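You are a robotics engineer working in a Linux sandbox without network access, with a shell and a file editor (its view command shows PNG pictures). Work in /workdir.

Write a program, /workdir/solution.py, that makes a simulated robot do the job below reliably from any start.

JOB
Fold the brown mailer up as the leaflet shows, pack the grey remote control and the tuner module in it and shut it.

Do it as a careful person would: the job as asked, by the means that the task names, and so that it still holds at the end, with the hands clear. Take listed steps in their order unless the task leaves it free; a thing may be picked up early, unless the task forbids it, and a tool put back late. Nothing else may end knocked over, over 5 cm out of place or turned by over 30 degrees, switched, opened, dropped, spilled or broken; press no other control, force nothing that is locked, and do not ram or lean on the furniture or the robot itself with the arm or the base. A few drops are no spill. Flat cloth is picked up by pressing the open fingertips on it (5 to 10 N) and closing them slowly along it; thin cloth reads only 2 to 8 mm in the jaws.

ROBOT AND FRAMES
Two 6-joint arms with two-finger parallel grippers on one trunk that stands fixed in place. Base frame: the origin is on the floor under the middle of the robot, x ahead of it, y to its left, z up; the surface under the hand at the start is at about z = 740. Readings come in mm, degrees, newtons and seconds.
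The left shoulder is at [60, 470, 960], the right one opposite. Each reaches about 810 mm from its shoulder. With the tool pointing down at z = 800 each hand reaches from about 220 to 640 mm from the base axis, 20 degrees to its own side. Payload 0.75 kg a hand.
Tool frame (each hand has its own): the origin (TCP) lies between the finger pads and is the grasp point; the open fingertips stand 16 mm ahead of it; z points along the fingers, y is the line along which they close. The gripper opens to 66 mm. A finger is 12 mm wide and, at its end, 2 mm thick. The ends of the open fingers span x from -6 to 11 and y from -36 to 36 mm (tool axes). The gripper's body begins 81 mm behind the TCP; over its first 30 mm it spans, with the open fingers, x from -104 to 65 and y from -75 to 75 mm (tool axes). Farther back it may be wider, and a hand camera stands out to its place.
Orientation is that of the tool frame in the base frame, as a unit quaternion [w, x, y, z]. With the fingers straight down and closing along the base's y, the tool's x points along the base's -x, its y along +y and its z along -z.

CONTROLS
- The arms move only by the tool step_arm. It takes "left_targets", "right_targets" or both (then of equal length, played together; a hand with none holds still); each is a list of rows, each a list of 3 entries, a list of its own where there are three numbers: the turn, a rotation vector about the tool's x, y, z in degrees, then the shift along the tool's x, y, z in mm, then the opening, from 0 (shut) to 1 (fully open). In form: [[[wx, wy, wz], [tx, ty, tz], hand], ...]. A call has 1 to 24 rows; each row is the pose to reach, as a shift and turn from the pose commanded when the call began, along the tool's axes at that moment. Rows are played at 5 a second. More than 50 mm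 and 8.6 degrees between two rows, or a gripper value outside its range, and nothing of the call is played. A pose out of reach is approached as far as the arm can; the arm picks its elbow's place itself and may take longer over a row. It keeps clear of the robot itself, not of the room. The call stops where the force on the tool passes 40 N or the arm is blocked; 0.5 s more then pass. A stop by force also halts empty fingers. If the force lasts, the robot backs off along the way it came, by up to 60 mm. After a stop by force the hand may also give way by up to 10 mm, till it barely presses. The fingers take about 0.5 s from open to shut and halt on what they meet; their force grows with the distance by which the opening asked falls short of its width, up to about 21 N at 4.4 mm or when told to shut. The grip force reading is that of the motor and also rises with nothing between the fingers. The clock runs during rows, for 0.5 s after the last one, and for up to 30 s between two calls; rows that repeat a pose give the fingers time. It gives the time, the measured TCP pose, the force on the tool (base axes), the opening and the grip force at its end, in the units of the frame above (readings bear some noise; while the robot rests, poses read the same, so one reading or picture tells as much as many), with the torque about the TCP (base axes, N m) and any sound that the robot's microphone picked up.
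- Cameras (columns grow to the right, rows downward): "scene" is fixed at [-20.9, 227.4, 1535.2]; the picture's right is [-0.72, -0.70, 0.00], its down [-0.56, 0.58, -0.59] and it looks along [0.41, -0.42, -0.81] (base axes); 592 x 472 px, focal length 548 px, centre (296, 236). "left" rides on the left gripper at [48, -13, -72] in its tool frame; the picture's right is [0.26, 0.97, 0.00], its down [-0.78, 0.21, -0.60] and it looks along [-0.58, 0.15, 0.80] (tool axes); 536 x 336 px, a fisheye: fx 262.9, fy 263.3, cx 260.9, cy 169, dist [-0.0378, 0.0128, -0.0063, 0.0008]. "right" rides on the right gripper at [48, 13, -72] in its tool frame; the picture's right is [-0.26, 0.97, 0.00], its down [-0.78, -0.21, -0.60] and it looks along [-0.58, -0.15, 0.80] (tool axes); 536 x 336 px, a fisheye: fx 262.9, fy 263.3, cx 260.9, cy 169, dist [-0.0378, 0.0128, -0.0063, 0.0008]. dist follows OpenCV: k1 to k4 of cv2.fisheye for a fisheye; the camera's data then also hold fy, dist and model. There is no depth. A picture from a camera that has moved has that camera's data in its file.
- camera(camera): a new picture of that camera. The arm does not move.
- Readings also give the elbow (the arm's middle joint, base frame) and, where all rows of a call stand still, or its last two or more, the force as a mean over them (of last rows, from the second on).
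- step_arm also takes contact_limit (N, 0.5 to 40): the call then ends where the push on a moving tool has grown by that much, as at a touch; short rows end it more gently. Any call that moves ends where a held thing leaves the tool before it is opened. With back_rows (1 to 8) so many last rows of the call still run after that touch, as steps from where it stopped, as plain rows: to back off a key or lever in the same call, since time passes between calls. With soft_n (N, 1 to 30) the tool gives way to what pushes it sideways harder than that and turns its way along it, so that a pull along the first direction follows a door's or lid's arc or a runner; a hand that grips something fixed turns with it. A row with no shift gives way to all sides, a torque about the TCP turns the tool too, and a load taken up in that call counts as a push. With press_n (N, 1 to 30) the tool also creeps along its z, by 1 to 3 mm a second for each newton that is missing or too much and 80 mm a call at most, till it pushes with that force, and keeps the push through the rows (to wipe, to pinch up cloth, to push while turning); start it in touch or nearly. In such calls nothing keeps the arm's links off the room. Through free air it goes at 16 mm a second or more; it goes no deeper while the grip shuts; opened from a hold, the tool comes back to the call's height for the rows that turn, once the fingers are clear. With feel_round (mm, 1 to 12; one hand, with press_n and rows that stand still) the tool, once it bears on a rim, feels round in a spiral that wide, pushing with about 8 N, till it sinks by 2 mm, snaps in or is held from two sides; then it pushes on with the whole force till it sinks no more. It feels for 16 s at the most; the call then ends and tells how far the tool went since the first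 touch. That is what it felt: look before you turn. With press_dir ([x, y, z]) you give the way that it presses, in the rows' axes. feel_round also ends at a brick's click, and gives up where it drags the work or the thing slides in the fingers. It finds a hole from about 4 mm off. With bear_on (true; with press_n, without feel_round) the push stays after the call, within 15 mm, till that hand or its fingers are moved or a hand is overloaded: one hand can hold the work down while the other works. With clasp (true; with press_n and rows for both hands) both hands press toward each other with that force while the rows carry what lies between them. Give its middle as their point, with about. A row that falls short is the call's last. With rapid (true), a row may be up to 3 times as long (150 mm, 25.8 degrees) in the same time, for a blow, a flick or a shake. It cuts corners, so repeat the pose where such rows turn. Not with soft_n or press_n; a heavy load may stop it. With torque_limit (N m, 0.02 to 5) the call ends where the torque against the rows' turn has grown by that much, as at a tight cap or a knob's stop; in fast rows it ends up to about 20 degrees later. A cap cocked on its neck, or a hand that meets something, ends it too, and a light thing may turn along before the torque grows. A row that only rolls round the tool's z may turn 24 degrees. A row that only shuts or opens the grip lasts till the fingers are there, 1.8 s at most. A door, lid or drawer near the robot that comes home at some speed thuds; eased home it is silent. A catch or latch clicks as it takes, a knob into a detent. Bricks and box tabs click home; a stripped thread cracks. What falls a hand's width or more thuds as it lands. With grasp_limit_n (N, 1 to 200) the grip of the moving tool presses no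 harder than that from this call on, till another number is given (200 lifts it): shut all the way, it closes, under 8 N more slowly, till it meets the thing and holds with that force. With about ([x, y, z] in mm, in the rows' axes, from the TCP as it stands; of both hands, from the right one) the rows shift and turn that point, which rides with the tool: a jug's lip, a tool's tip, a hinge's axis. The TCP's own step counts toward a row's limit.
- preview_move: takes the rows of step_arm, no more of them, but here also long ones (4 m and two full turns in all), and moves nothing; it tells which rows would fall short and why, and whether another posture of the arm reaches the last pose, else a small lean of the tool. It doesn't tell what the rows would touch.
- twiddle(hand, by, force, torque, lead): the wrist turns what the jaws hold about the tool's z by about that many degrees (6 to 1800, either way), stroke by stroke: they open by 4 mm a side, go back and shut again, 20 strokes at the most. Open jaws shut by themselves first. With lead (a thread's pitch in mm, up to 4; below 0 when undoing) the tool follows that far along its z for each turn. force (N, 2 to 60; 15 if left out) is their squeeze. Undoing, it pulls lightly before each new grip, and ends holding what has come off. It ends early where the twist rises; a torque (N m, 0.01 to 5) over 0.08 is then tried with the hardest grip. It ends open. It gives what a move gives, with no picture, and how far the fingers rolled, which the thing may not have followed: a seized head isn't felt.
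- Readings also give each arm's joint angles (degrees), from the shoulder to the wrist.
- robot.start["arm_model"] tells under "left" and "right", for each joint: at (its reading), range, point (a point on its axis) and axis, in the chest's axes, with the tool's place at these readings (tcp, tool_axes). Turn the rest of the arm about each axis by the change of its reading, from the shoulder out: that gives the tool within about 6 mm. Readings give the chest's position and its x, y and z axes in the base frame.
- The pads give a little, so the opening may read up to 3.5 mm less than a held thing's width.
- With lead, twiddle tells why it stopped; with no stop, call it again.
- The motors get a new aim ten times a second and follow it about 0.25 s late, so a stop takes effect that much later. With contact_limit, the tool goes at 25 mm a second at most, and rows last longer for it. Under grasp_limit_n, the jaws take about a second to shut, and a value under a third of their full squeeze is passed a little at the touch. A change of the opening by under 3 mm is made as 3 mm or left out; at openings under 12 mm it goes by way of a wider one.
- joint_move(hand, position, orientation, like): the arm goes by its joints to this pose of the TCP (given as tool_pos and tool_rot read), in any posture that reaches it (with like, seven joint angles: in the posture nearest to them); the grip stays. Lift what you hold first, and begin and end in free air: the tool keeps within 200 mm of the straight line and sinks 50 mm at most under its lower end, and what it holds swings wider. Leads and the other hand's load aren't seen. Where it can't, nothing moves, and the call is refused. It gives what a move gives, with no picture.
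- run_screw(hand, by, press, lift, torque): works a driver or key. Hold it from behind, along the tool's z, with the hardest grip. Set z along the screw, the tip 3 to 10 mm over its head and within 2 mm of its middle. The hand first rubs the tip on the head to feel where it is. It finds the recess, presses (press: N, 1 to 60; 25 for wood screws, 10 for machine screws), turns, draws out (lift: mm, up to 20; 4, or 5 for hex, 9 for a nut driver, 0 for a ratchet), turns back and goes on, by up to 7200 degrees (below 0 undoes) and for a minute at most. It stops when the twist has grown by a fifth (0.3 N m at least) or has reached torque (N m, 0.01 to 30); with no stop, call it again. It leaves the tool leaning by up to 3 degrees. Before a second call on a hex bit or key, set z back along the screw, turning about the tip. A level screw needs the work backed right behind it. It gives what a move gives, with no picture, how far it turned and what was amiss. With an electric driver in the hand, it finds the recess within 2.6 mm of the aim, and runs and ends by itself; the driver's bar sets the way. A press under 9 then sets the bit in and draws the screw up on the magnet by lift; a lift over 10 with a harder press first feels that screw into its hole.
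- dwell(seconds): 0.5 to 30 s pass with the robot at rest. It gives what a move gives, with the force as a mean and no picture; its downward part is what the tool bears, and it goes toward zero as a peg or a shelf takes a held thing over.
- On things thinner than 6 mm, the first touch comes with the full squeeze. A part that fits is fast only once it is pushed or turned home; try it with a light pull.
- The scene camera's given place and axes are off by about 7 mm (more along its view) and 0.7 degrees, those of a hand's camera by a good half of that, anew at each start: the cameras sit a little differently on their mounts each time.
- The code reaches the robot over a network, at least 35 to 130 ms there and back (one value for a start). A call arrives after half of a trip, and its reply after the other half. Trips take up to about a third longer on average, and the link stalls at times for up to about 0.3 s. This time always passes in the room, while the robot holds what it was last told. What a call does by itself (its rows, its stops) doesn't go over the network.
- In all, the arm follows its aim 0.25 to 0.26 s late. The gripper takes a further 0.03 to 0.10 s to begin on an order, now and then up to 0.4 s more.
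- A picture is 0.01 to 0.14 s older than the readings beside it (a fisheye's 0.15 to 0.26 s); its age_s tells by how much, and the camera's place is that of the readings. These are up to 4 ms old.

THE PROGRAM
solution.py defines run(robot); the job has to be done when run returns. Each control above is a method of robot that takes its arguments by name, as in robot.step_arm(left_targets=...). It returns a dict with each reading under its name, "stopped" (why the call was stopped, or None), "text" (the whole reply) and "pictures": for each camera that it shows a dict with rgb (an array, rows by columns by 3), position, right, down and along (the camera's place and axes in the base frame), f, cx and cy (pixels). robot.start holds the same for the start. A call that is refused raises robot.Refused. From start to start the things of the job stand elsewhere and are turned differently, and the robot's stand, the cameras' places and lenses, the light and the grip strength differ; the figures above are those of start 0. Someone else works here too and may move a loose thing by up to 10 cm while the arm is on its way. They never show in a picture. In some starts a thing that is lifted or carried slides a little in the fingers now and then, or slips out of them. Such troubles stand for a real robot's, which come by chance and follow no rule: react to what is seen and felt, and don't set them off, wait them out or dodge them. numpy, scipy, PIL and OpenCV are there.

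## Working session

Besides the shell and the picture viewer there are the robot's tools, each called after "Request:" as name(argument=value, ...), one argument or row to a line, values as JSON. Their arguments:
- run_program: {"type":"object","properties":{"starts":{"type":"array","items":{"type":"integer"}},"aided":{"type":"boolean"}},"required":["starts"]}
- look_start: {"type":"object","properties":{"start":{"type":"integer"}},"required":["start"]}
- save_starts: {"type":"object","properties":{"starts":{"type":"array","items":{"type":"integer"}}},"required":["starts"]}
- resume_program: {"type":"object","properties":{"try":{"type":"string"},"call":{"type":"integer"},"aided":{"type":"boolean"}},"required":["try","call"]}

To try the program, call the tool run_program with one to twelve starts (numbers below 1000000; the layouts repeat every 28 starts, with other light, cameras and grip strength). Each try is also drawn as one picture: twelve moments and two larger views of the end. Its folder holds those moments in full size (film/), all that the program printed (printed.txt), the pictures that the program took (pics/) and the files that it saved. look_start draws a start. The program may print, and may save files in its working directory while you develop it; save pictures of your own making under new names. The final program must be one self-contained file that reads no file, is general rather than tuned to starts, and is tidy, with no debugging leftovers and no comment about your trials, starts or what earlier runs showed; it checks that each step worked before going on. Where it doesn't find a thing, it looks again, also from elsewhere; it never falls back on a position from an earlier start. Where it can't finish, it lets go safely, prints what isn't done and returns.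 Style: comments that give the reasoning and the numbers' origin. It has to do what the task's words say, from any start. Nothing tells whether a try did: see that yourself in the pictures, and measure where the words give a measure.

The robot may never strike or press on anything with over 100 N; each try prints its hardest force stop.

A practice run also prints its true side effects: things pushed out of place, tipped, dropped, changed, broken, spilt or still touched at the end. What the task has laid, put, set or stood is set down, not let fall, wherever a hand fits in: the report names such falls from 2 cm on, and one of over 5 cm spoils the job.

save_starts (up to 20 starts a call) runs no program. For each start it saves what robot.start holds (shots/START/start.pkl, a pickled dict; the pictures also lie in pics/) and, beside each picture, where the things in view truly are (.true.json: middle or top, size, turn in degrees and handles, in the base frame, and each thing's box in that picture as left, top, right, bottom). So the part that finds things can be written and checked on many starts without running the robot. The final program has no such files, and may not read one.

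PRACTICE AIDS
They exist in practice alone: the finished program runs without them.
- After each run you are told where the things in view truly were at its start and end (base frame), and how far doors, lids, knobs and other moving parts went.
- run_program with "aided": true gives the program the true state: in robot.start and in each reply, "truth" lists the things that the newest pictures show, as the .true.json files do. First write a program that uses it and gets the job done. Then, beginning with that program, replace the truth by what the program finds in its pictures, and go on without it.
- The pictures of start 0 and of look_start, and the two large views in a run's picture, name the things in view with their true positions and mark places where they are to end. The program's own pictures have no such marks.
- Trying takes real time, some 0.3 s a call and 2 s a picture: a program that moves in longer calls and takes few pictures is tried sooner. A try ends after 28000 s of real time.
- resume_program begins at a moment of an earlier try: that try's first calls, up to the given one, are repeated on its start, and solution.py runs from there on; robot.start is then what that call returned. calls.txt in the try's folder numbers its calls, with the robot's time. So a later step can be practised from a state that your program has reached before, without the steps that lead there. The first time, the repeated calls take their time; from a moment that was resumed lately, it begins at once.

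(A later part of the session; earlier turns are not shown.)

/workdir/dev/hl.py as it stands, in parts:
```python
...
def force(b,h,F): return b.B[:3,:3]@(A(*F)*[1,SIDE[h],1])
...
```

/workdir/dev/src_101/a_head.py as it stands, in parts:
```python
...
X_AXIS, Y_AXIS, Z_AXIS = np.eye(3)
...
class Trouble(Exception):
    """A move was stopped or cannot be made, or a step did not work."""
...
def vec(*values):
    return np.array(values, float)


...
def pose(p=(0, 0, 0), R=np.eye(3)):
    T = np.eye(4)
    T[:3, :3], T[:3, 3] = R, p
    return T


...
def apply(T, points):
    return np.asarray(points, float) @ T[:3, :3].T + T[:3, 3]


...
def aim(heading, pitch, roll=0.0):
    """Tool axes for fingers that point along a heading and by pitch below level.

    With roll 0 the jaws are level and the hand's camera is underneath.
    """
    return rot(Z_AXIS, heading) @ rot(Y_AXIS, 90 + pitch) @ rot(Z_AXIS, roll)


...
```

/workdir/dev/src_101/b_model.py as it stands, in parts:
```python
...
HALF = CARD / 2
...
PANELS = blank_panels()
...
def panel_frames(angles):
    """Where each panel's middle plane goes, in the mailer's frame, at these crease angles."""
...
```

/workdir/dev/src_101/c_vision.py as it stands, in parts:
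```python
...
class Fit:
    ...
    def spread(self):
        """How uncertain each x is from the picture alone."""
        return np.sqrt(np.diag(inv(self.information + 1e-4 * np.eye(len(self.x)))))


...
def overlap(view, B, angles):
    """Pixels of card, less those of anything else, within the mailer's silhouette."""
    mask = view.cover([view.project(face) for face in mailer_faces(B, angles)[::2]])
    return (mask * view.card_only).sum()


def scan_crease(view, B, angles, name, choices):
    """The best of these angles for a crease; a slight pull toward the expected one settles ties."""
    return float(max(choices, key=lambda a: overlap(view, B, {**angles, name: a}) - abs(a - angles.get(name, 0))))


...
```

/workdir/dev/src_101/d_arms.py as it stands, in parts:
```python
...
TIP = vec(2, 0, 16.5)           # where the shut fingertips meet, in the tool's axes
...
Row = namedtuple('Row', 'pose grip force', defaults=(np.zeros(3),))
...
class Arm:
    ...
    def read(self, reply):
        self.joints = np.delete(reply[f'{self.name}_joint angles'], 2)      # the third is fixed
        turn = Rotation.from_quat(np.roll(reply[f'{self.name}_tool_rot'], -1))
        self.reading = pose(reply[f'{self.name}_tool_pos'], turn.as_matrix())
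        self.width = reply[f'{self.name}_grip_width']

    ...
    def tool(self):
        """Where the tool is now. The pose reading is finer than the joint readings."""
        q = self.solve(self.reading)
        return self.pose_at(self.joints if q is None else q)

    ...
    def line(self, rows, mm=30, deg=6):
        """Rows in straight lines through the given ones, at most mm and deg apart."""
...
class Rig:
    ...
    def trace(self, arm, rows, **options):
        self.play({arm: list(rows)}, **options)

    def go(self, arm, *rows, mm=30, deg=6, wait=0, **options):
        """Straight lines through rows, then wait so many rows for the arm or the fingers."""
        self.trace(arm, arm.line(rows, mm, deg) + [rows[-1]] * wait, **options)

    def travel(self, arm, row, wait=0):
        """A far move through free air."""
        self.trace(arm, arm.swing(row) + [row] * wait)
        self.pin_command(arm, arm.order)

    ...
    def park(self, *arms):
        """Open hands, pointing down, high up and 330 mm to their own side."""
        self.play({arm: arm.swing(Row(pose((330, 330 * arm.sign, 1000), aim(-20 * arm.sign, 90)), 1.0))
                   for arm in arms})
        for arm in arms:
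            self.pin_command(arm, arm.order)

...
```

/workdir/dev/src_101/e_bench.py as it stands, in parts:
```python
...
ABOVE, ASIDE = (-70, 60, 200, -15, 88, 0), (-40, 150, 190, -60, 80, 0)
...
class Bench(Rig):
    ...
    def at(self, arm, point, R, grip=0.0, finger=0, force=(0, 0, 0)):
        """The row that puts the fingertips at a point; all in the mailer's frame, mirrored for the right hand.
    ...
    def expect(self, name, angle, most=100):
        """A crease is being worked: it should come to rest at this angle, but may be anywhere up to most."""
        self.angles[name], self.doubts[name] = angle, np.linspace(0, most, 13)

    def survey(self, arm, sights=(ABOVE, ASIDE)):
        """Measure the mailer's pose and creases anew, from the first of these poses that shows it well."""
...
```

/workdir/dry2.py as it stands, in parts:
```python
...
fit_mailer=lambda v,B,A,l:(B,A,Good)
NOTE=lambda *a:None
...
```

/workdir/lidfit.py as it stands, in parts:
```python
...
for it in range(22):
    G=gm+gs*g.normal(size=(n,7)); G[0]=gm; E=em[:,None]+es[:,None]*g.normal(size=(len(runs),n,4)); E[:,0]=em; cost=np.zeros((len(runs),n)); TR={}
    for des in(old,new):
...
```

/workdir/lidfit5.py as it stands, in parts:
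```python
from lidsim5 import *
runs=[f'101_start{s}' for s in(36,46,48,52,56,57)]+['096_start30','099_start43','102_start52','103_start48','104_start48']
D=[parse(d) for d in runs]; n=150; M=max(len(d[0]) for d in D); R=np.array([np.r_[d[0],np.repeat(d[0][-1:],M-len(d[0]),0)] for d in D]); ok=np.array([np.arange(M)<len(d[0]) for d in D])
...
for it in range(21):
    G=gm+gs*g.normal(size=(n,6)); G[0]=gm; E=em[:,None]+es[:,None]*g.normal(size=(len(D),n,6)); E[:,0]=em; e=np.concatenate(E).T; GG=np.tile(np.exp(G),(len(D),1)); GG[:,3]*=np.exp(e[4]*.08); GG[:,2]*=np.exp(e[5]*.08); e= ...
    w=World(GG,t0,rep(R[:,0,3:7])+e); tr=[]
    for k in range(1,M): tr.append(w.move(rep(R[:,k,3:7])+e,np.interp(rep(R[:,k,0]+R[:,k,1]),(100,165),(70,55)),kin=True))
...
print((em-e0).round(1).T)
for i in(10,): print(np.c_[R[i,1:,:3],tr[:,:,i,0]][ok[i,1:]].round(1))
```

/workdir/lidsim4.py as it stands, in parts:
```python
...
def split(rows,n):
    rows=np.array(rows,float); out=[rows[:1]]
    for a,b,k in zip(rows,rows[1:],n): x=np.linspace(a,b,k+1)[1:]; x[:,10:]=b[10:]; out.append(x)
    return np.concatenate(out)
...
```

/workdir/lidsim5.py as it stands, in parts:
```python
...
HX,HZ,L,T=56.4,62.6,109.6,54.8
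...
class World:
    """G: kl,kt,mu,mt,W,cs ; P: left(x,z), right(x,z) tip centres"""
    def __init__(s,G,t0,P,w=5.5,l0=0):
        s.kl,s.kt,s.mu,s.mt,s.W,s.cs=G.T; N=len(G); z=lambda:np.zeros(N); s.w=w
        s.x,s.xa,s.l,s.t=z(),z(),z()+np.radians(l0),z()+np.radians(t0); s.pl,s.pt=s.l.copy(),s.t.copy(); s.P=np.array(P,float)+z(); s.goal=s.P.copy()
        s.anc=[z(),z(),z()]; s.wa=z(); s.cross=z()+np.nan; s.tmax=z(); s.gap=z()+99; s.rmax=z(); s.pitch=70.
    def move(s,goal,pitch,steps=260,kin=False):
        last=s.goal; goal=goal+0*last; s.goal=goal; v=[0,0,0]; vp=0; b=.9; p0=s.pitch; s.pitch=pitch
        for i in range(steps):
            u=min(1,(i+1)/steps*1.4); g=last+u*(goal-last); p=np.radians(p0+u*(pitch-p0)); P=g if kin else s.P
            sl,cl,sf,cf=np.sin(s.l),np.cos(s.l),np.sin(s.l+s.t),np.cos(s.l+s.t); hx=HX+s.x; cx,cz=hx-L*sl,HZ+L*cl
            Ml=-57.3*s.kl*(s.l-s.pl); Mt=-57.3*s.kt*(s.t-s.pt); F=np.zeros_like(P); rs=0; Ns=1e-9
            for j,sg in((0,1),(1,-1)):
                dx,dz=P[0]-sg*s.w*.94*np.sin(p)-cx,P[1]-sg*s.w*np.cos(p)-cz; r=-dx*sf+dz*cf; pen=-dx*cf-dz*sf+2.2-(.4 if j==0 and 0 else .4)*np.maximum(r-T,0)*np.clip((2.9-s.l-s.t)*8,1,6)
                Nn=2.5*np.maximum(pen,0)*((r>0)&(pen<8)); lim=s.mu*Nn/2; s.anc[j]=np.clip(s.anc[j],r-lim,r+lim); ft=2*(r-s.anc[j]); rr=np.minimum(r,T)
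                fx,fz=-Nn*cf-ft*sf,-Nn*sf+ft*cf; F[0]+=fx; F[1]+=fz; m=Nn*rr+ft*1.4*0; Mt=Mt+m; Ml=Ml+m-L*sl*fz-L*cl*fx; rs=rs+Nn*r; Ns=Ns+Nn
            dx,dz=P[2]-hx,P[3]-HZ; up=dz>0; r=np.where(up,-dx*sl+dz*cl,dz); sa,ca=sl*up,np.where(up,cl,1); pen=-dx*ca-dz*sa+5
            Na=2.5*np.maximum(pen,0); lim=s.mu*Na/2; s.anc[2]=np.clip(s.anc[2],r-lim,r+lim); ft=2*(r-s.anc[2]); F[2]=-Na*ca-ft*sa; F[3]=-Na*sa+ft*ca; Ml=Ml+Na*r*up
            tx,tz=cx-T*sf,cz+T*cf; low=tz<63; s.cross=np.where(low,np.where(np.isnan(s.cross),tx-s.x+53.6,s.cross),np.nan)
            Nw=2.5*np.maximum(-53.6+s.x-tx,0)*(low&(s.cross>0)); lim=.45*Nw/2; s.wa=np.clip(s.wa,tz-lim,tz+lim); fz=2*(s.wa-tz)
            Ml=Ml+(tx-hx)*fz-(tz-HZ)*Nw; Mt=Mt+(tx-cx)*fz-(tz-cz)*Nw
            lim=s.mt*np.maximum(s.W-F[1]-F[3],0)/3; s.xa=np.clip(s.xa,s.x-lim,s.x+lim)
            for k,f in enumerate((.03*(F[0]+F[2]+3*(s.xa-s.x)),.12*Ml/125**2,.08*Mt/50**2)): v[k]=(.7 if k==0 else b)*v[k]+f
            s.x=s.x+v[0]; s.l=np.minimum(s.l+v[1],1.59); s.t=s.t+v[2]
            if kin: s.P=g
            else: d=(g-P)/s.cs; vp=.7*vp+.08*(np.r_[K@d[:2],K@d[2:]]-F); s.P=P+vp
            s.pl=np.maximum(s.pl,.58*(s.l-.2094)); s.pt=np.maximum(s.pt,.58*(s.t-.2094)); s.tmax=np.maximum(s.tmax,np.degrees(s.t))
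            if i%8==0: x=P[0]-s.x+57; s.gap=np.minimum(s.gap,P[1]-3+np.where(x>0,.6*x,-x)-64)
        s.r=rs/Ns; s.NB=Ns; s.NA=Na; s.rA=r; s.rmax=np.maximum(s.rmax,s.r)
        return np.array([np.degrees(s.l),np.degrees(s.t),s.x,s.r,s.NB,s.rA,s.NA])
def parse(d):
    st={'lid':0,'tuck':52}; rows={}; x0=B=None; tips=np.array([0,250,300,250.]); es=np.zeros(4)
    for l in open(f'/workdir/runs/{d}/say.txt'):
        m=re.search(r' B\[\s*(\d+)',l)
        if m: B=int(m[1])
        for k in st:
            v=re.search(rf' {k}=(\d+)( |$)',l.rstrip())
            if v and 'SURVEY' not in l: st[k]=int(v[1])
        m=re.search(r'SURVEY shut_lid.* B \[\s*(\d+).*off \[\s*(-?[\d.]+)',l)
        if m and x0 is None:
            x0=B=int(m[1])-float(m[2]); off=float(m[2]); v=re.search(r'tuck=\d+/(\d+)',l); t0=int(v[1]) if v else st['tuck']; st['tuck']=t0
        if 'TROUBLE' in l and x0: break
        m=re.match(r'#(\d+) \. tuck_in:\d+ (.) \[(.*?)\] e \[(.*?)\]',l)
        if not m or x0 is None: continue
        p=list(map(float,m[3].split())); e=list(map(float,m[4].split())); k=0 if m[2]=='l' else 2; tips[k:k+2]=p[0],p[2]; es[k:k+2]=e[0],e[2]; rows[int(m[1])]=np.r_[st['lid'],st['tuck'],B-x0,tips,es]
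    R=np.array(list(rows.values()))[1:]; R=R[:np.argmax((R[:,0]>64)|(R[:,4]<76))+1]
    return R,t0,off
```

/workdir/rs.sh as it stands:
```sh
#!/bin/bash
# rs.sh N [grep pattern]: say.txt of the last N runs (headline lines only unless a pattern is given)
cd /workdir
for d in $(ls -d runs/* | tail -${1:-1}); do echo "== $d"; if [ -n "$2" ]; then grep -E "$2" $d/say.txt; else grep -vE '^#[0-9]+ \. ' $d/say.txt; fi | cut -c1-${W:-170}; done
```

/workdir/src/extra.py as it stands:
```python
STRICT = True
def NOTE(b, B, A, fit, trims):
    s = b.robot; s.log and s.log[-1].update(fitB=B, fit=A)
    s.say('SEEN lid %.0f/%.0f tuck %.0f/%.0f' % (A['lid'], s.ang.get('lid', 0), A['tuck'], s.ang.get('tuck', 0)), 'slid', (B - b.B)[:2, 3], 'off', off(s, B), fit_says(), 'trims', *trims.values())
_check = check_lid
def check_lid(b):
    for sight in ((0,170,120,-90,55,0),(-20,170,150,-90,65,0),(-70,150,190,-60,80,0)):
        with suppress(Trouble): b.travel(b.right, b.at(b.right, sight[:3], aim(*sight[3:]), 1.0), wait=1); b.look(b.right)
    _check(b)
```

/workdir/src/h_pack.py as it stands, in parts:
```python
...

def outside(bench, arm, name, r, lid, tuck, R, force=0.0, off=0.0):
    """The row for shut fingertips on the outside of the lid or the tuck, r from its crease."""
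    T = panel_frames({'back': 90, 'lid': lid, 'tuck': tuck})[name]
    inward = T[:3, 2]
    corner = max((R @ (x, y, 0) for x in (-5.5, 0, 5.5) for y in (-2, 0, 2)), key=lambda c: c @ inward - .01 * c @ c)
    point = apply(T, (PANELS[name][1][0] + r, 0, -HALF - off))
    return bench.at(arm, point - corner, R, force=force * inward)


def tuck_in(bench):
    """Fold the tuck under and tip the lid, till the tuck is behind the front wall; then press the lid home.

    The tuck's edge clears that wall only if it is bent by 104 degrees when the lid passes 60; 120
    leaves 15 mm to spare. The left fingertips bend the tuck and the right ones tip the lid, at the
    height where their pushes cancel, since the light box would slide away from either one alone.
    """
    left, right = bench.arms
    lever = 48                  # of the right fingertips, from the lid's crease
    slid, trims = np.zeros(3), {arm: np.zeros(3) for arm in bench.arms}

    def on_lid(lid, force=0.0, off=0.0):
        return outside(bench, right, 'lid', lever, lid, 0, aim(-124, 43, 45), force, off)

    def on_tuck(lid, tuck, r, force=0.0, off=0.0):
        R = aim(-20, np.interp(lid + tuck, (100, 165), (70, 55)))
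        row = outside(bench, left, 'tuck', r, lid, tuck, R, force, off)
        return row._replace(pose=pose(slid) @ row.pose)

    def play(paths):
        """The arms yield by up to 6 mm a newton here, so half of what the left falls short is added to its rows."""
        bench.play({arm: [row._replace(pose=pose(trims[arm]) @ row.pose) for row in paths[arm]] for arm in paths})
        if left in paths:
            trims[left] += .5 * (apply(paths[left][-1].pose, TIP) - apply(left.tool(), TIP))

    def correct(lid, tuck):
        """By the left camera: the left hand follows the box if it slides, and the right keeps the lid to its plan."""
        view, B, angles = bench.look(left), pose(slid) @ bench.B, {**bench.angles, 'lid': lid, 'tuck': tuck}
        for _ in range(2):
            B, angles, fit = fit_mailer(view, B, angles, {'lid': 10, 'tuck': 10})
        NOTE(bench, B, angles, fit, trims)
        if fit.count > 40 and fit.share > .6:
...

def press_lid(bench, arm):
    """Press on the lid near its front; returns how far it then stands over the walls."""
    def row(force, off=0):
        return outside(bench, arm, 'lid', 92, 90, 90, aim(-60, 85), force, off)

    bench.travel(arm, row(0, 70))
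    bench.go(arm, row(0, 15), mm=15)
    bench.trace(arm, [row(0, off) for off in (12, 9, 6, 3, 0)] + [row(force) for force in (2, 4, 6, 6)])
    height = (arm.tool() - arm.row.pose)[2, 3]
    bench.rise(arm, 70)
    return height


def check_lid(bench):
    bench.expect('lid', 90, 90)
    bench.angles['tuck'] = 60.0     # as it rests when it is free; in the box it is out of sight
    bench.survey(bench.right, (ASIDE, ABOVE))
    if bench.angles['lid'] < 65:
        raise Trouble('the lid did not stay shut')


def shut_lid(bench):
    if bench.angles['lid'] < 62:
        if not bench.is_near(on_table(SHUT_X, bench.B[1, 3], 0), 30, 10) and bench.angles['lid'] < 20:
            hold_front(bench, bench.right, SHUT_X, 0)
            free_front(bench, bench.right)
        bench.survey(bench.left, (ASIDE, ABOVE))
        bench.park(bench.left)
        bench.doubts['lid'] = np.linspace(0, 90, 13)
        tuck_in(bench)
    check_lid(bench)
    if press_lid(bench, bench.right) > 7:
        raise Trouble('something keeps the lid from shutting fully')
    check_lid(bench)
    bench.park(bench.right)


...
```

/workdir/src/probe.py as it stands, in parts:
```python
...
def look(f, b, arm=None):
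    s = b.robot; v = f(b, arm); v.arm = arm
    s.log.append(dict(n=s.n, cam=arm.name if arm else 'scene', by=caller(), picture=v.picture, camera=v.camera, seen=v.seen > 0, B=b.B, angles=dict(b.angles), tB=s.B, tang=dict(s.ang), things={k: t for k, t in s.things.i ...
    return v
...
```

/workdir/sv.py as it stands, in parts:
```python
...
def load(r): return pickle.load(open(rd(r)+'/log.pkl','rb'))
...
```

```bash
cd /workdir && python3 - <<'E'
p='src/h_pack.py'; s=open(p).read()
a=s.index('def outside'); b=s.index('def press_lid')
s=s[:a]+'''def outside(bench, arm, name, r, lid, tuck, R, force=0.0, off=0.0):
    """The row for shut fingertips on the outside of the lid or the tuck, r from its crease."""
    T = panel_frames({'back': 90, 'lid': lid, 'tuck': tuck})[name]
    inward = T[:3, 2]
    corner = abs(inward @ R[:, :2]) @ (5.5, 2)      # their end, 11 by 4 mm, touches with a corner
    return bench.at(arm, apply(T, (PANELS[name][1][0] + r, 0, -HALF - corner - off)), R, force=force * inward)


def tuck_in(bench):
    """Fold the tuck under and tip the lid, till the tuck is behind the front wall; then press the lid home.

    The tuck's edge clears that wall only if it is bent by 104 degrees when the lid passes 60; 122
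    leaves 15 mm to spare. The left fingertips bend the tuck, near its edge where that takes least
    force. The right ones tip the lid, low down where they also keep the light box from sliding away.
    """
    left, right = bench.arms
    slid, trim = np.zeros(3), np.zeros(3)

    def on_lid(lid, force=0.0, off=0.0):
        return outside(bench, right, 'lid', 40, lid, 0, aim(-124, 43, 45), force, off)

    def on_tuck(lid, tuck, r, force=0.0, off=0.0):
        R = aim(-20, np.interp(lid + tuck, (100, 165), (70, 55)))
        row = outside(bench, left, 'tuck', r, lid, tuck, R, force, off)
        return row._replace(pose=pose(slid + trim) @ row.pose)

    def play(paths):
        """The left arm yields by up to 6 mm a newton here, so half of what it falls short is added to its rows."""
        bench.play(paths)
        trim[:] += .5 * (apply(left.row.pose, TIP) - trim - apply(left.tool(), TIP))

    def follow_box(lid, tuck):
        """If the box slides all the same, the left hand has to go with it, or the tuck unbends."""
        view, B, angles = bench.look(left), pose(slid) @ bench.B, {**bench.angles, 'lid': lid, 'tuck': tuck}
        for _ in range(2):
            B, angles, fit = fit_mailer(view, B, angles, {'lid': 10, 'tuck': 10})
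        NOTE(bench, B, angles, fit, trim)
        if fit.count > 40 and fit.share > .5:
            slid[:] += ((B - bench.B)[:3, 3] - slid).clip(-12, 12)

    # The lid's and the tuck's angle, the left fingertips' distance from the crease, the force that
    # bends the tuck (1.5 N mm a degree), and the right hand's force against it and the lid's spring.
    stations = vec((0, 63, 47, 0, 0), (10, 78, 47, .5, 0), (18, 92, 47, 1, 0), (25, 104, 47, 1.3, 1),
                   (32, 116, 47, 1.7, 2.3), (37, 119, 47, 1.8, 2.7), (42, 122, 47, 1.9, 3), (50, 122, 47, 1.9, 3.2),
                   (57, 122, 46, 1.9, 3.2), (63, 122, 37, 2.4, 4.2), (70, 116, 29, 2.8, 5))
    stations[:, 0] = stations[:, 0].clip(bench.angles['lid'])
    bench.travel(left, Row(pose((0, 100, 10)) @ on_tuck(*stations[0, :4], 30).pose, 0.0))
    for off in (16, 7):
        play({left: left.line([on_tuck(*stations[0, :4], off)], mm=12)})
    for a, b in zip(stations, stations[1:3]):
        play({left: [on_tuck(*p[:4]) for p in np.linspace(a, b, 7)[1:]]})
    lid = stations[2, 0]
    bench.travel(right, Row(pose((0, -130, 60)) @ on_lid(lid, 0, 28).pose, 0.0))
    bench.go(right, on_lid(lid, 0, 28), mm=12)
    bench.go(right, on_lid(lid), mm=6)
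    for a, b in zip(stations[2:], stations[3:]):
        follow_box(*a[:2])
        part = np.linspace(a, b, 5)[1:]
        play({left: [on_tuck(*p[:4]) for p in part], right: [on_lid(p[0], p[4]) for p in part]})
    # The left fingertips, now just over the front wall, stay till the tuck's edge is well down behind it.
    bench.play({left: [on_tuck(70, 110, 29, 1.8)], right: [on_lid(lid, 5) for lid in (72, 74, 76, 78)]})
    bench.play({left: [on_tuck(70, 100, 29, 0, off) for off in (0, 8, 16, 25, 35)],
                right: [on_lid(lid, 5) for lid in (79, 80, 82, 84, 86)]})
    bench.trace(right, [on_lid(90, force) for force in (7, 9, 11, 11, 7, 3, 0)])
    bench.play({arm: arm.line([Row(pose(90 * Z_AXIS) @ arm.row.pose, 0.0)]) for arm in bench.arms})
    bench.park(*bench.arms)


'''+s[b:]
open(p,'w').write(s)
E
sed -i "s/'trims', \*trims.values()/'trim', trims/" src/extra.py; ./mk.sh && python3 dry2.py shut_lid 360 -30 0 | cut -c1-200; python3 - <<'E'
import sys; sys.argv=['x']; exec(open('/workdir/sv.py').read().split("if __name__")[0])
for r,ns in(('104',range(531,552)),('103',range(539,552))):
  L=load(r); A0=L[-1]['fit']
  for e in L:
    if e['n'] not in ns or e['cam']=='scene': continue
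    v=view(e); B=e['B']; A={**A0,'lid':90,'tuck':90}
    for _ in range(2):
        sc=[overlap(v,B,{**A,'lid':a}) for a in np.linspace(0,90,13)]
        A['lid']=scan_crease(v,B,{**A,'lid':90},'lid',np.linspace(0,90,13)); B,A,f=fit_mailer(v,B,A,{'lid':8,'back':5,'front':5})
    print(r,e['n'],'lid %.0f/%.0f'%(A['lid'],e['tang']['lid']),f.count,'%.2f'%f.share,'spread %.1f'%f.spread()[3],(np.array(sc)-sc[-1])[5:].round())
E
./mk.sh "" 104_start48 crease_left
```

```text
ok
39 calls 75.8 s
104 533 lid 89/91 267 0.99 spread 1.2 [ -242.  -627.  -848. -1002. -1299.  -989.  -315.     0.]
104 535 lid 86/91 275 1.00 spread 0.5 [-1834. -2045. -2168. -1935. -1440.  -704.  -104.     0.]
104 537 lid 88/91 292 1.00 spread 17.6 [-2608. -1963. -1537. -1109.  -698.  -316.   -27.     0.]
104 539 lid 85/91 258 1.00 spread 0.9 [-2040. -1638. -1215.  -856.  -571.  -297.   -18.     0.]
104 545 lid 86/91 267 0.96 spread 0.5 [ -248.  -571.  -800.  -941. -1072.  -804.  -251.     0.]
104 547 lid 86/91 283 1.00 spread 0.6 [-1803. -1997. -2103. -1877. -1435.  -663.  -119.     0.]
104 549 lid 88/91 235 1.00 spread 17.5 [-2314. -1742. -1325.  -928.  -559.  -259.   -16.     0.]
104 551 lid 85/91 247 1.00 spread 0.6 [-1247.  -880.  -593.  -438.  -329.  -192.   -33.     0.]
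103 540 lid 41/52 253 0.70 spread 0.7 [2046. 1688. 1386.  861.  452. -108. -105.    0.]
103 542 lid 51/52 249 0.87 spread 0.7 [ 449. 2023. 2586.  891.  480.  188.   24.    0.]
103 544 lid 51/52 229 0.79 spread 0.4 [2552. 2971. 2957. 2273. 1662. 1111.  385.    0.]
103 546 lid 33/52 231 0.80 spread 1.1 [1652. 1425.  817.  163. -264. -417. -314.    0.]
103 550 lid 52/52 244 1.00 spread 0.4 [ 445.  678. 1040.  675.  347.   98.    7.    0.]
#499 MARK crease_left t 1064.2 real 64 
```

```bash
cd /workdir && python3 - <<'E'
p='src/h_pack.py'; s=open(p).read()
a=s.index('def check_lid'); b=s.index('def shut_lid')
s=s[:a]+'''def check_lid(bench):
    """A lid whose tuck has missed springs back to about 50 degrees, which shows best from the side."""
    bench.expect('lid', 90, 90)
    bench.angles['tuck'] = 90.0
    bench.survey(bench.right, ((-20, 170, 150, -90, 65, 0), ASIDE))
    if bench.angles['lid'] < 75:
        bench.expect('tuck', 50)
        raise Trouble('the lid did not stay shut')


'''+s[b:]
s=s.replace("if bench.angles['lid'] < 62:","if bench.angles['lid'] < 75:")
open(p,'w').write(s)
E
sed -i '/^_check/,$d' src/extra.py; ./mk.sh "" 104_start48 crease_left; for s in 36 46 52 56 57; do grep "MARK pack_remote" runs/101_start$s/say.txt | cut -c1-30; done
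```

```text
#499 MARK crease_left t 1064.2 real 64 
#424 MARK pack_remote t 915.2 
#401 MARK pack_remote t 845.6 
#379 MARK pack_remote t 813.1 
#406 MARK pack_remote t 874.3 
#403 MARK pack_remote t 875.9 
```

Request:
resume_program(
  try="104_start48",
  call=499,
  aided=true,
)

```text
start 48: the program ran to its end; ended at 1122 s after 36 calls; force stops 0; side effects: none; picture: runs/105_start48/film.png
truly, at the start (base frame, mm): brown mailer middle [378.0, -158.0, 741.0], turned -57.0 degrees; grey remote control middle [566.0, -400.0, 749.0], turned 11.0 degrees; brown mailer inside top [381.0, -156.0, 743.0], turned -57.0 degrees; tuner module middle [533.0, 161.0, 748.0], turned 36.0 degrees; brown mailer left back ear middle [387.0, -15.0, 741.0], turned to 0.0 degrees (shut 90.0, open 0.0); brown mailer left wall top middle [292.0, -26.0, 741.0], turned to 0.0 degrees (shut 90.0, open 0.0); brown mailer left outer wall middle [310.0, -54.0, 741.0], turned to -0.0 degrees (shut 90.0, open 0.0); brown mailer left inner wall middle [274.0, 2.0, 741.0], turned to 0.0 degrees (shut 90.0, open 0.0); brown mailer left lid wing middle [466.0, 24.0, 741.0], turned to 0.0 degrees (shut 90.0, open 0.0); brown mailer back wall middle [451.0, -111.0, 741.0], turned to -0.0 degrees (shut 90.0, open 0.0); brown mailer left front ear middle [243.0, -109.0, 741.0], turned to -0.0 degrees (shut 90.0, open 0.0); brown mailer lid middle [522.0, -64.0, 741.0], turned to -0.0 degrees (shut 90.0, open 0.0); brown mailer right inner wall middle [482.0, -318.0, 741.0], turned to 0.0 degrees (shut 90.0, open 0.0); brown mailer right wall top middle [464.0, -290.0, 741.0], turned to 0.0 degrees (shut 90.0, open 0.0); brown mailer front wall middle [305.0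, -205.0, 741.0], turned to 0.0 degrees (shut 90.0, open 0.0); brown mailer right front ear middle [369.0, -301.0, 741.0], turned to -0.0 degrees (shut 90.0, open 0.0)
truly, at the end (base frame, mm): brown mailer middle [346.0, -37.0, 741.0], turned -94.0 degrees; grey remote control middle [378.0, -33.0, 752.0], turned -3.0 degrees; tuner module middle [320.0, -32.0, 751.0], turned -5.0 degrees; brown mailer right lid wing middle [339.0, -118.0, 822.0], turned to 91.7 degrees (shut 90.0, open 0.0); brown mailer right wall top middle [340.0, -127.0, 802.0], turned to 91.1 degrees (shut 90.0, open 0.0); brown mailer right outer wall middle [340.0, -130.0, 772.0], turned to 89.6 degrees (shut 90.0, open 0.0); brown mailer right inner wall middle [340.0, -123.0, 772.0], turned to 88.2 degrees (shut 90.0, open 0.0); brown mailer lid middle [359.0, -38.0, 838.0], turned to 47.9 degrees (shut 90.0, open 0.0); brown mailer tuck flap middle [292.0, -34.0, 867.0], turned to 55.5 degrees (shut 90.0, open 0.0); lens brush middle [375.0, 327.0, 789.0], turned -90.0 degrees; brown mailer back wall middle [401.0, -41.0, 772.0], turned to 91.2 degrees (shut 90.0, open 0.0); brown mailer front wall middle [290.0, -34.0, 772.0], turned to 90.8 degrees (shut 90.0, open 0.0); air blower middle [450.0, 327.0, 796.0], turned -90.0 degrees; brown mailer left lid wing middle [349.0, 43.0, 822.0], turned to 93.4 degrees (shut 90.0, open 0.0); brown mailer left wall top middle [351.0, 53.0, 802.0], turned to 91.5 degrees (shut 90.0, open 0.0); swab tube middle [525.0, 327.0, 785.0], turned -90.0 degrees
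truly, parts that move: brown mailer left back ear turns from 90 (shut) to 0 (open) degrees: 0 at the start, 0 to 0 on the way, 0 at the end; brown mailer left wall top turns from 90 (shut) to 0 (open) degrees: 0 at the start, 0 to 91.9 on the way, 91.5 at the end; brown mailer left outer wall turns from 90 (shut) to 0 (open) degrees: -0 at the start, -0 to 89.6 on the way, 89.6 at the end; brown mailer left inner wall turns from 90 (shut) to 0 (open) degrees: 0 at the start, 0 to 87.8 on the way, 87.8 at the end; brown mailer left lid wing turns from 90 (shut) to 0 (open) degrees: 0 at the start, 0 to 172 on the way, 93.4 at the end; brown mailer back wall turns from 90 (shut) to 0 (open) degrees: -0 at the start, -0 to 91.3 on the way, 91.2 at the end; brown mailer left front ear turns from 90 (shut) to 0 (open) degrees: -0 at the start, -0 to 89.5 on the way, 89.5 at the end; brown mailer lid turns from 90 (shut) to 0 (open) degrees: -0 at the start, -3.5 to 83.9 on the way, 47.9 at the end
#535 TROUBLE ['shut_lid:1853', 'check_lid:1841'] Trouble('the lid did not stay shut')
#535 FAIL ['attempt:1917', '_retreat:2032'] KeyError('strict')
```

```bash
cd /workdir && W=150 ./rs.sh 1 'tuck_in|SEEN|SURVEY|press_lid|TROUB' | sed 's/ F \[[^]]*\] w [0-9.]* o [0-9]*//; s/tuck_in//'
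```

```text
== runs/105_start48
#501 SURVEY shut_lid:5 l True n257 s0.83 e0.16 B [361. -39.  -1.] off [0.3 0.3 0.3] front=85/90 tuck=85/60 lfear=82/90 rbear=82/90
#503 . :38 l [ 28.9  99.  235.7] e [ 0 -1  0] 
#504 . :40 l [ 24.3   0.3 214.2] e [0 0 1] 
#505 . :40 l [ 22.6   0.6 199.1] e [ 2  1 -5] 
#506 . :42 l [ -5.5   0.8 174.9] e [ 5  1 -3] lid=11 tuck=78
#507 . :42 l [-18.6   0.9 153.5] e [ 7  2 -2] lid=14 tuck=97
#509 . :44 r [ 78.4 130.8 171.9] e [0 1 1] 
#510 . :45 r [ 75.6  -2.9 113.6] e [-1 -3  2] lid=12
#511 . :46 r [51.9  1.  99.5] e [ 2  1 -3] 
#512 SEEN lid 15/12 tuck 94/97 slid [1.1 2. ] off [1.4 2.3 0.2] n89 s0.85 e0.51 trim [-5.1 -1.2  2.1]
#513 . :50 l [-27.8   0.7 137.2] e [4 0 1] lid=16 tuck=110 B[356 -39  -2]
#513 . :50 r [44.3  1.4 97. ] e [ 0  1 -4] 
#514 SEEN lid 19/16 tuck 110/110 slid [-4.7  2.2] off [0.5 2.5 0.1] n103 s0.78 e0.42 trim [-4.7 -0.6  0.7]
#515 . :50 l [-34.2   1.2 121.4] e [5 0 3] lid=25 tuck=117
#515 . :50 r [38.2  1.2 96.6] e [-1  1 -3] 
#516 SEEN lid 27/25 tuck 116/117 slid [-5.   2.3] off [0.3 2.6 0.2] n106 s0.71 e0.41 trim [-5.1 -0.2 -1. ]
#517 . :50 l [-34.9   2.  112.7] e [8 0 5] lid=28 tuck=125 B[353 -38  -3]
#517 . :50 r [34.5  1.9 94.3] e [-1  2 -3] 
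#518 SEEN lid 30/28 tuck 110/125 slid [-7.5  2.7] off [0.7 2.  0.8] n108 s0.69 e0.74 trim [-6.7 -0.  -2.8]
#519 . :50 l [-40.7   3.6 101.9] e [9 1 4] tuck=121 B[350 -38  -3]
#519 . :50 r [31.5  1.3 94. ] e [-1  1 -1] 
#520 SEEN lid 30/28 tuck 122/121 slid [-11.1   3.4] off [0.1 2.7 0.5] n116 s0.66 e0.54 trim [-7.6 -0.5 -3.6]
#521 . :50 l [-48.4   4.1  87.5] e [10  2  4] lid=36
#521 . :50 r [26.8  1.1 91.3] e [-1  1  0] 
#522 SEEN lid 38/36 tuck 114/120 slid [-11.6   3.3] off [-0.4  2.6  0.3] n110 s0.61 e0.50 trim [-8.9 -0.9 -3.7]
#523 . :50 l [-52.6   4.6  76.5] e [11  2  4] lid=43 tuck=119
#523 . :50 r [23.5  1.  88.3] e [-1  1  2] 
#524 SEEN lid 45/43 tuck 114/119 slid [-12.1   3.3] off [-0.9  2.6  0.1] n112 s0.62 e0.49 trim [-9.7 -1.6 -3.7]
#525 . :50 l [-54.1   4.2  74. ] e [12  3  3] lid=45
#525 . :50 r [22.6  1.2 87.7] e [0 1 4] 
#526 SEEN lid 47/45 tuck 120/118 slid [-12.2   3.2] off [-1.   2.5  0.4] n99 s0.63 e0.70 trim [-11.1  -2.2  -3.3]
#527 . :50 l [-58.7   4.5  69. ] e [15  4  2] lid=49 tuck=115
#527 . :50 r [20.9  1.1 85.4] e [1 1 6] 
#528 . :52 l [-70.2   4.2  65.8] e [ 8  4 -3] lid=53 tuck=104
#528 . :52 r [19.2  0.7 83.2] e [1 1 8] 
#529 . :53 l [-116.6   -0.2   72.9] e [ 0  0 -3] lid=84 tuck=65
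#529 . :53 r [14.7  0.7 70.2] e [-2  1  0] 
#530 . :55 r [16.4 -1.5 71.6] e [ 0 -1  4] tuck=56 B[352 -36  -3]
#531 . :56 l [-117.1    0.2  162.2] e [ 0  0 -4] lid=48 B[346 -37  -4]
#531 . :56 r [ 15.9  -0.1 154.1] e [-1  0 -4] 
#533 . :57 l [-37.2 368.3 242.8] e [ 1 -1 -1] 
#533 . :57 r [-28.4 292.9 244.2] e [1 1 1] 
#535 SURVEY check_lid:4 r True n268 s0.80 e0.11 B [345. -37.  -4.] off [-1.   0.4  0.4] lid=48/48 tuck=110/56 lfear=82/90 rbear=83/90
#535 TROUBLE ['shut_lid:1853', 'check_lid:1841'] Trouble('the lid did not stay shut')
```

```bash
cd /workdir && python3 - <<'E'
s=open('lidsim5.py').read()
s=s.replace("s.kl,s.kt,s.mu,s.mt,s.W,s.cs=G.T","s.kl,s.kt,s.mu,s.mt,s.W,s.cs,s.cr=G.T").replace("s.anc=[z(),z(),z()]","s.anc=[z(),z(),z(),z()]")
a=s.index("                dx,dz=P[0]-sg"); b=s.index("            dx,dz=P[2]-hx")
s=s[:a]+'''                dx,dz=P[0]-sg*s.w*.94*np.sin(p)-cx,P[1]-sg*s.w*np.cos(p)-cz; r=-dx*sf+dz*cf; pen=-dx*cf-dz*sf+2.2
                Nn=2.5*np.maximum(np.minimum(pen,T+.7-r),0)*((r>0)&(pen<8)); lim=s.mu*Nn/2; s.anc[j]=np.clip(s.anc[j]+cr*(r-s.anc[j]),r-lim,r+lim); ft=2*(r-s.anc[j])
                fx,fz=-Nn*cf-ft*sf,-Nn*sf+ft*cf; F[0]+=fx; F[1]+=fz; m=Nn*r; Mt=Mt+m; Ml=Ml+m-L*sl*fz-L*cl*fx; rs=rs+Nn*r; Ns=Ns+Nn
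            # the tuck's edge against the finger's end or back side
            tx,tz=cx-T*sf,cz+T*cf; sp,cp=np.sin(p),np.cos(p); dx,dz=tx-P[0],tz-P[1]; a_,b_=-dx*sp-dz*cp+s.w,-dx*cp+dz*sp
            pe,ps=b_+1.8,a_*.934+b_*.358+1.8; end=pe<ps; pen=np.minimum(pe,ps)*(a_<2*s.w+1+.3*b_); q=np.where(end,-p,1.2043-p); nx,nz=np.cos(q),np.sin(q); r=-dx*nz+dz*nx
            Nn=2.5*np.maximum(pen,0); lim=s.mu*Nn/2; s.anc[3]=np.clip(s.anc[3]+cr*(r-s.anc[3]),r-lim,r+lim); ft=2*(s.anc[3]-r); fx,fz=Nn*nx-ft*nz,Nn*nz+ft*nx
            F[0]+=fx; F[1]+=fz; Mt=Mt+(tx-cx)*fz-(tz-cz)*fx; Ml=Ml+(tx-hx)*fz-(tz-HZ)*fx; rs=rs+Nn*(T+np.maximum(b_,0)); Ns=Ns+Nn
'''+s[b:]
s=s.replace("p0=s.pitch;","cr=s.cr/steps; p0=s.pitch;").replace("np.clip(s.anc[2],r-lim","np.clip(s.anc[2]+cr*(r-s.anc[2]),r-lim").replace("(R[:,0]>64)|(R[:,4]<76)","(R[:,0]>64)|(R[:,4]<76)")
open('lidsim5.py','w').write(s)
s=open('lidfit5.py').read()
s=s.replace("'104_start48']","'104_start48','105_start48']").replace("size=(n,6)","size=(n,7)").replace("for i in(10,)","for i in(11,)")
s=s.replace("    w=World(GG","    e[:,9*n:]=np.tile(e[:,9*n:10*n],3)+0*e[:,9*n:] if 0 else e[:,9*n:]\n    w=World(GG")
open('lidfit5.py','w').write(s)
E
(python3 lidfit5.py "[3,1.2,.5,.3,1.4,1,3]" "[.4,.3,.5,.3,.3,.01,1]" > /tmp/a.txt & python3 lidfit5.py "[3,1.5,.3,.25,1.2,1,20]" "[.4,.3,.7,.3,.3,.01,.6]" > /tmp/b.txt; wait); cat /tmp/a.txt /tmp/b.txt
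```

```text
10 [4.01 0.98 0.71 0.24 1.27 1.01 1.6 ] [ 76.  37.  27. 126.  46.  17.  37.  73.  36.  45.  45. 108.]
20 [4.33 1.01 0.63 0.22 1.18 1.01 1.16] [32. 14. 26. 62. 34. 15. 29. 17. 34. 50. 24. 51.]
[[ 5.5 -0.4  2.1 -7.   5.   2.5 -6.6 -1.4 -6.3  1.   2.1 -0.1]
 [ 1.7  2.1 -0.4 -2.8  0.7  2.1  1.8  3.5 -0.6  0.  -0.1  3. ]
 [ 4.1 -1.1  1.3 -0.6  3.9 -0.6 -4.6 -2.9 -1.6  1.9  0.6  0.4]
 [-2.8 -1.6  3.   0.4  0.7 -0.1 -2.3 -2.  -1.3  2.5  2.4 -1.1]
 [ 1.1 -0.4  0.3 -5.3  3.   1.1  1.5 -3.2  2.3 -3.6 -3.4 -0.5]
 [-1.9  0.2  1.8  2.7 -4.7  0.3  2.3 -2.9 -1.9 -1.2  0.6 -7.1]]
[[  0.   60.    0.    0.   60.    0.    0.    0.  186.2   0. ]
 [ 11.   78.    0.    9.1  77.1  -0.1  49.4   0.3 145.1   0. ]
 [ 14.   97.    0.   14.4  92.9  -0.   54.2   0.6 119.5   0. ]
 [ 14.   97.    0.   14.2  93.1  -0.   54.6   0.6  99.2   0. ]
 [ 12.   97.    0.   14.1  93.1  -0.   54.7   0.6  43.4   0. ]
 [ 12.   97.    0.   14.1  93.2  -0.   54.9   0.6  35.5   0. ]
 [ 16.  110.   -4.7  20.  103.3  -3.8  44.4   1.   33.7   1.5]
 [ 25.  117.   -4.7  27.  112.4  -5.7  44.8   1.2  34.5   1.1]
 [ 28.  125.   -7.7  30.7 119.8  -7.3  44.7   1.3  33.2   3. ]
 [ 28.  121.  -10.7  34.7 121.3  -8.3  49.8   1.2  33.7   1.8]
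 [ 36.  121.  -10.7  42.5 120.3  -9.   52.7   1.1  33.6   2.4]
 [ 43.  119.  -10.7  49.2 119.2  -9.2  52.9   1.1  33.2   3.4]
 [ 45.  119.  -10.7  50.7 118.5  -9.6  53.    1.   33.2   3.2]]
10 [4.24 1.19 1.95 0.17 0.85 0.99 7.83] [ 34.  16.  70. 137.  36.  76.  66.  93.  63.  86.  50.  75.]
20 [4.31 1.17 1.9  0.13 0.71 1.   6.49] [25. 13. 43. 75. 21. 25. 44. 30. 65. 55. 54. 59.]
[[ 5.  -1.1  1.8 -8.4  6.2  2.2 -6.4 -0.8 -5.7 -1.   0.6  1.7]
 [ 0.9  1.3 -0.9 -3.1  1.8  2.7  0.8  3.7  1.7 -1.3 -0.3  6.1]
 [ 2.2 -3.1 -2.7  2.6  1.7 -2.8 -4.6 -4.3 -0.4  2.   2.   0.6]
 [-1.7 -0.3  2.9  0.9  1.6  0.2 -1.8 -0.8 -2.2  4.  -2.  -1.5]
 [ 0.5 -0.1 -1.9 -0.7  0.3  2.   4.3  1.1  1.3  0.9  0.  -0.2]
 [ 0.2 -0.1 -0.1 -1.4 -0.   0.8  0.5  0.3 -1.3 -0.4  0.1  0.2]]
[[  0.   60.    0.    0.   60.    0.    0.    0.  185.9   0. ]
 [ 11.   78.    0.    8.4  74.8  -0.3  48.7   0.4 148.2   0. ]
 [ 14.   97.    0.   15.3  89.8  -0.3  49.4   0.7 114.4   0. ]
 [ 14.   97.    0.   15.   90.2  -0.3  50.    0.7  98.    0. ]
 [ 12.   97.    0.   14.7  90.4  -0.3  50.6   0.7  42.6   0. ]
 [ 12.   97.    0.   14.4  90.7  -0.3  51.2   0.7  35.    0. ]
 [ 16.  110.   -4.7  20.2 101.7  -4.   40.7   1.2  33.3   1. ]
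 [ 25.  117.   -4.7  26.6 112.4  -6.   41.9   1.5  34.1   1.3]
 [ 28.  125.   -7.7  29.3 121.6  -8.8  42.8   1.6  32.2   2.1]
 [ 28.  121.  -10.7  34.9 122.7  -8.6  45.9   1.5  33.2   1.1]
 [ 36.  121.  -10.7  43.2 121.5  -8.8  48.3   1.4  33.4   2.2]
 [ 43.  119.  -10.7  49.3 121.4  -9.7  49.6   1.4  32.6   3. ]
 [ 45.  119.  -10.7  50.  121.4 -10.7  50.8   1.3  32.1   2.9]]
```

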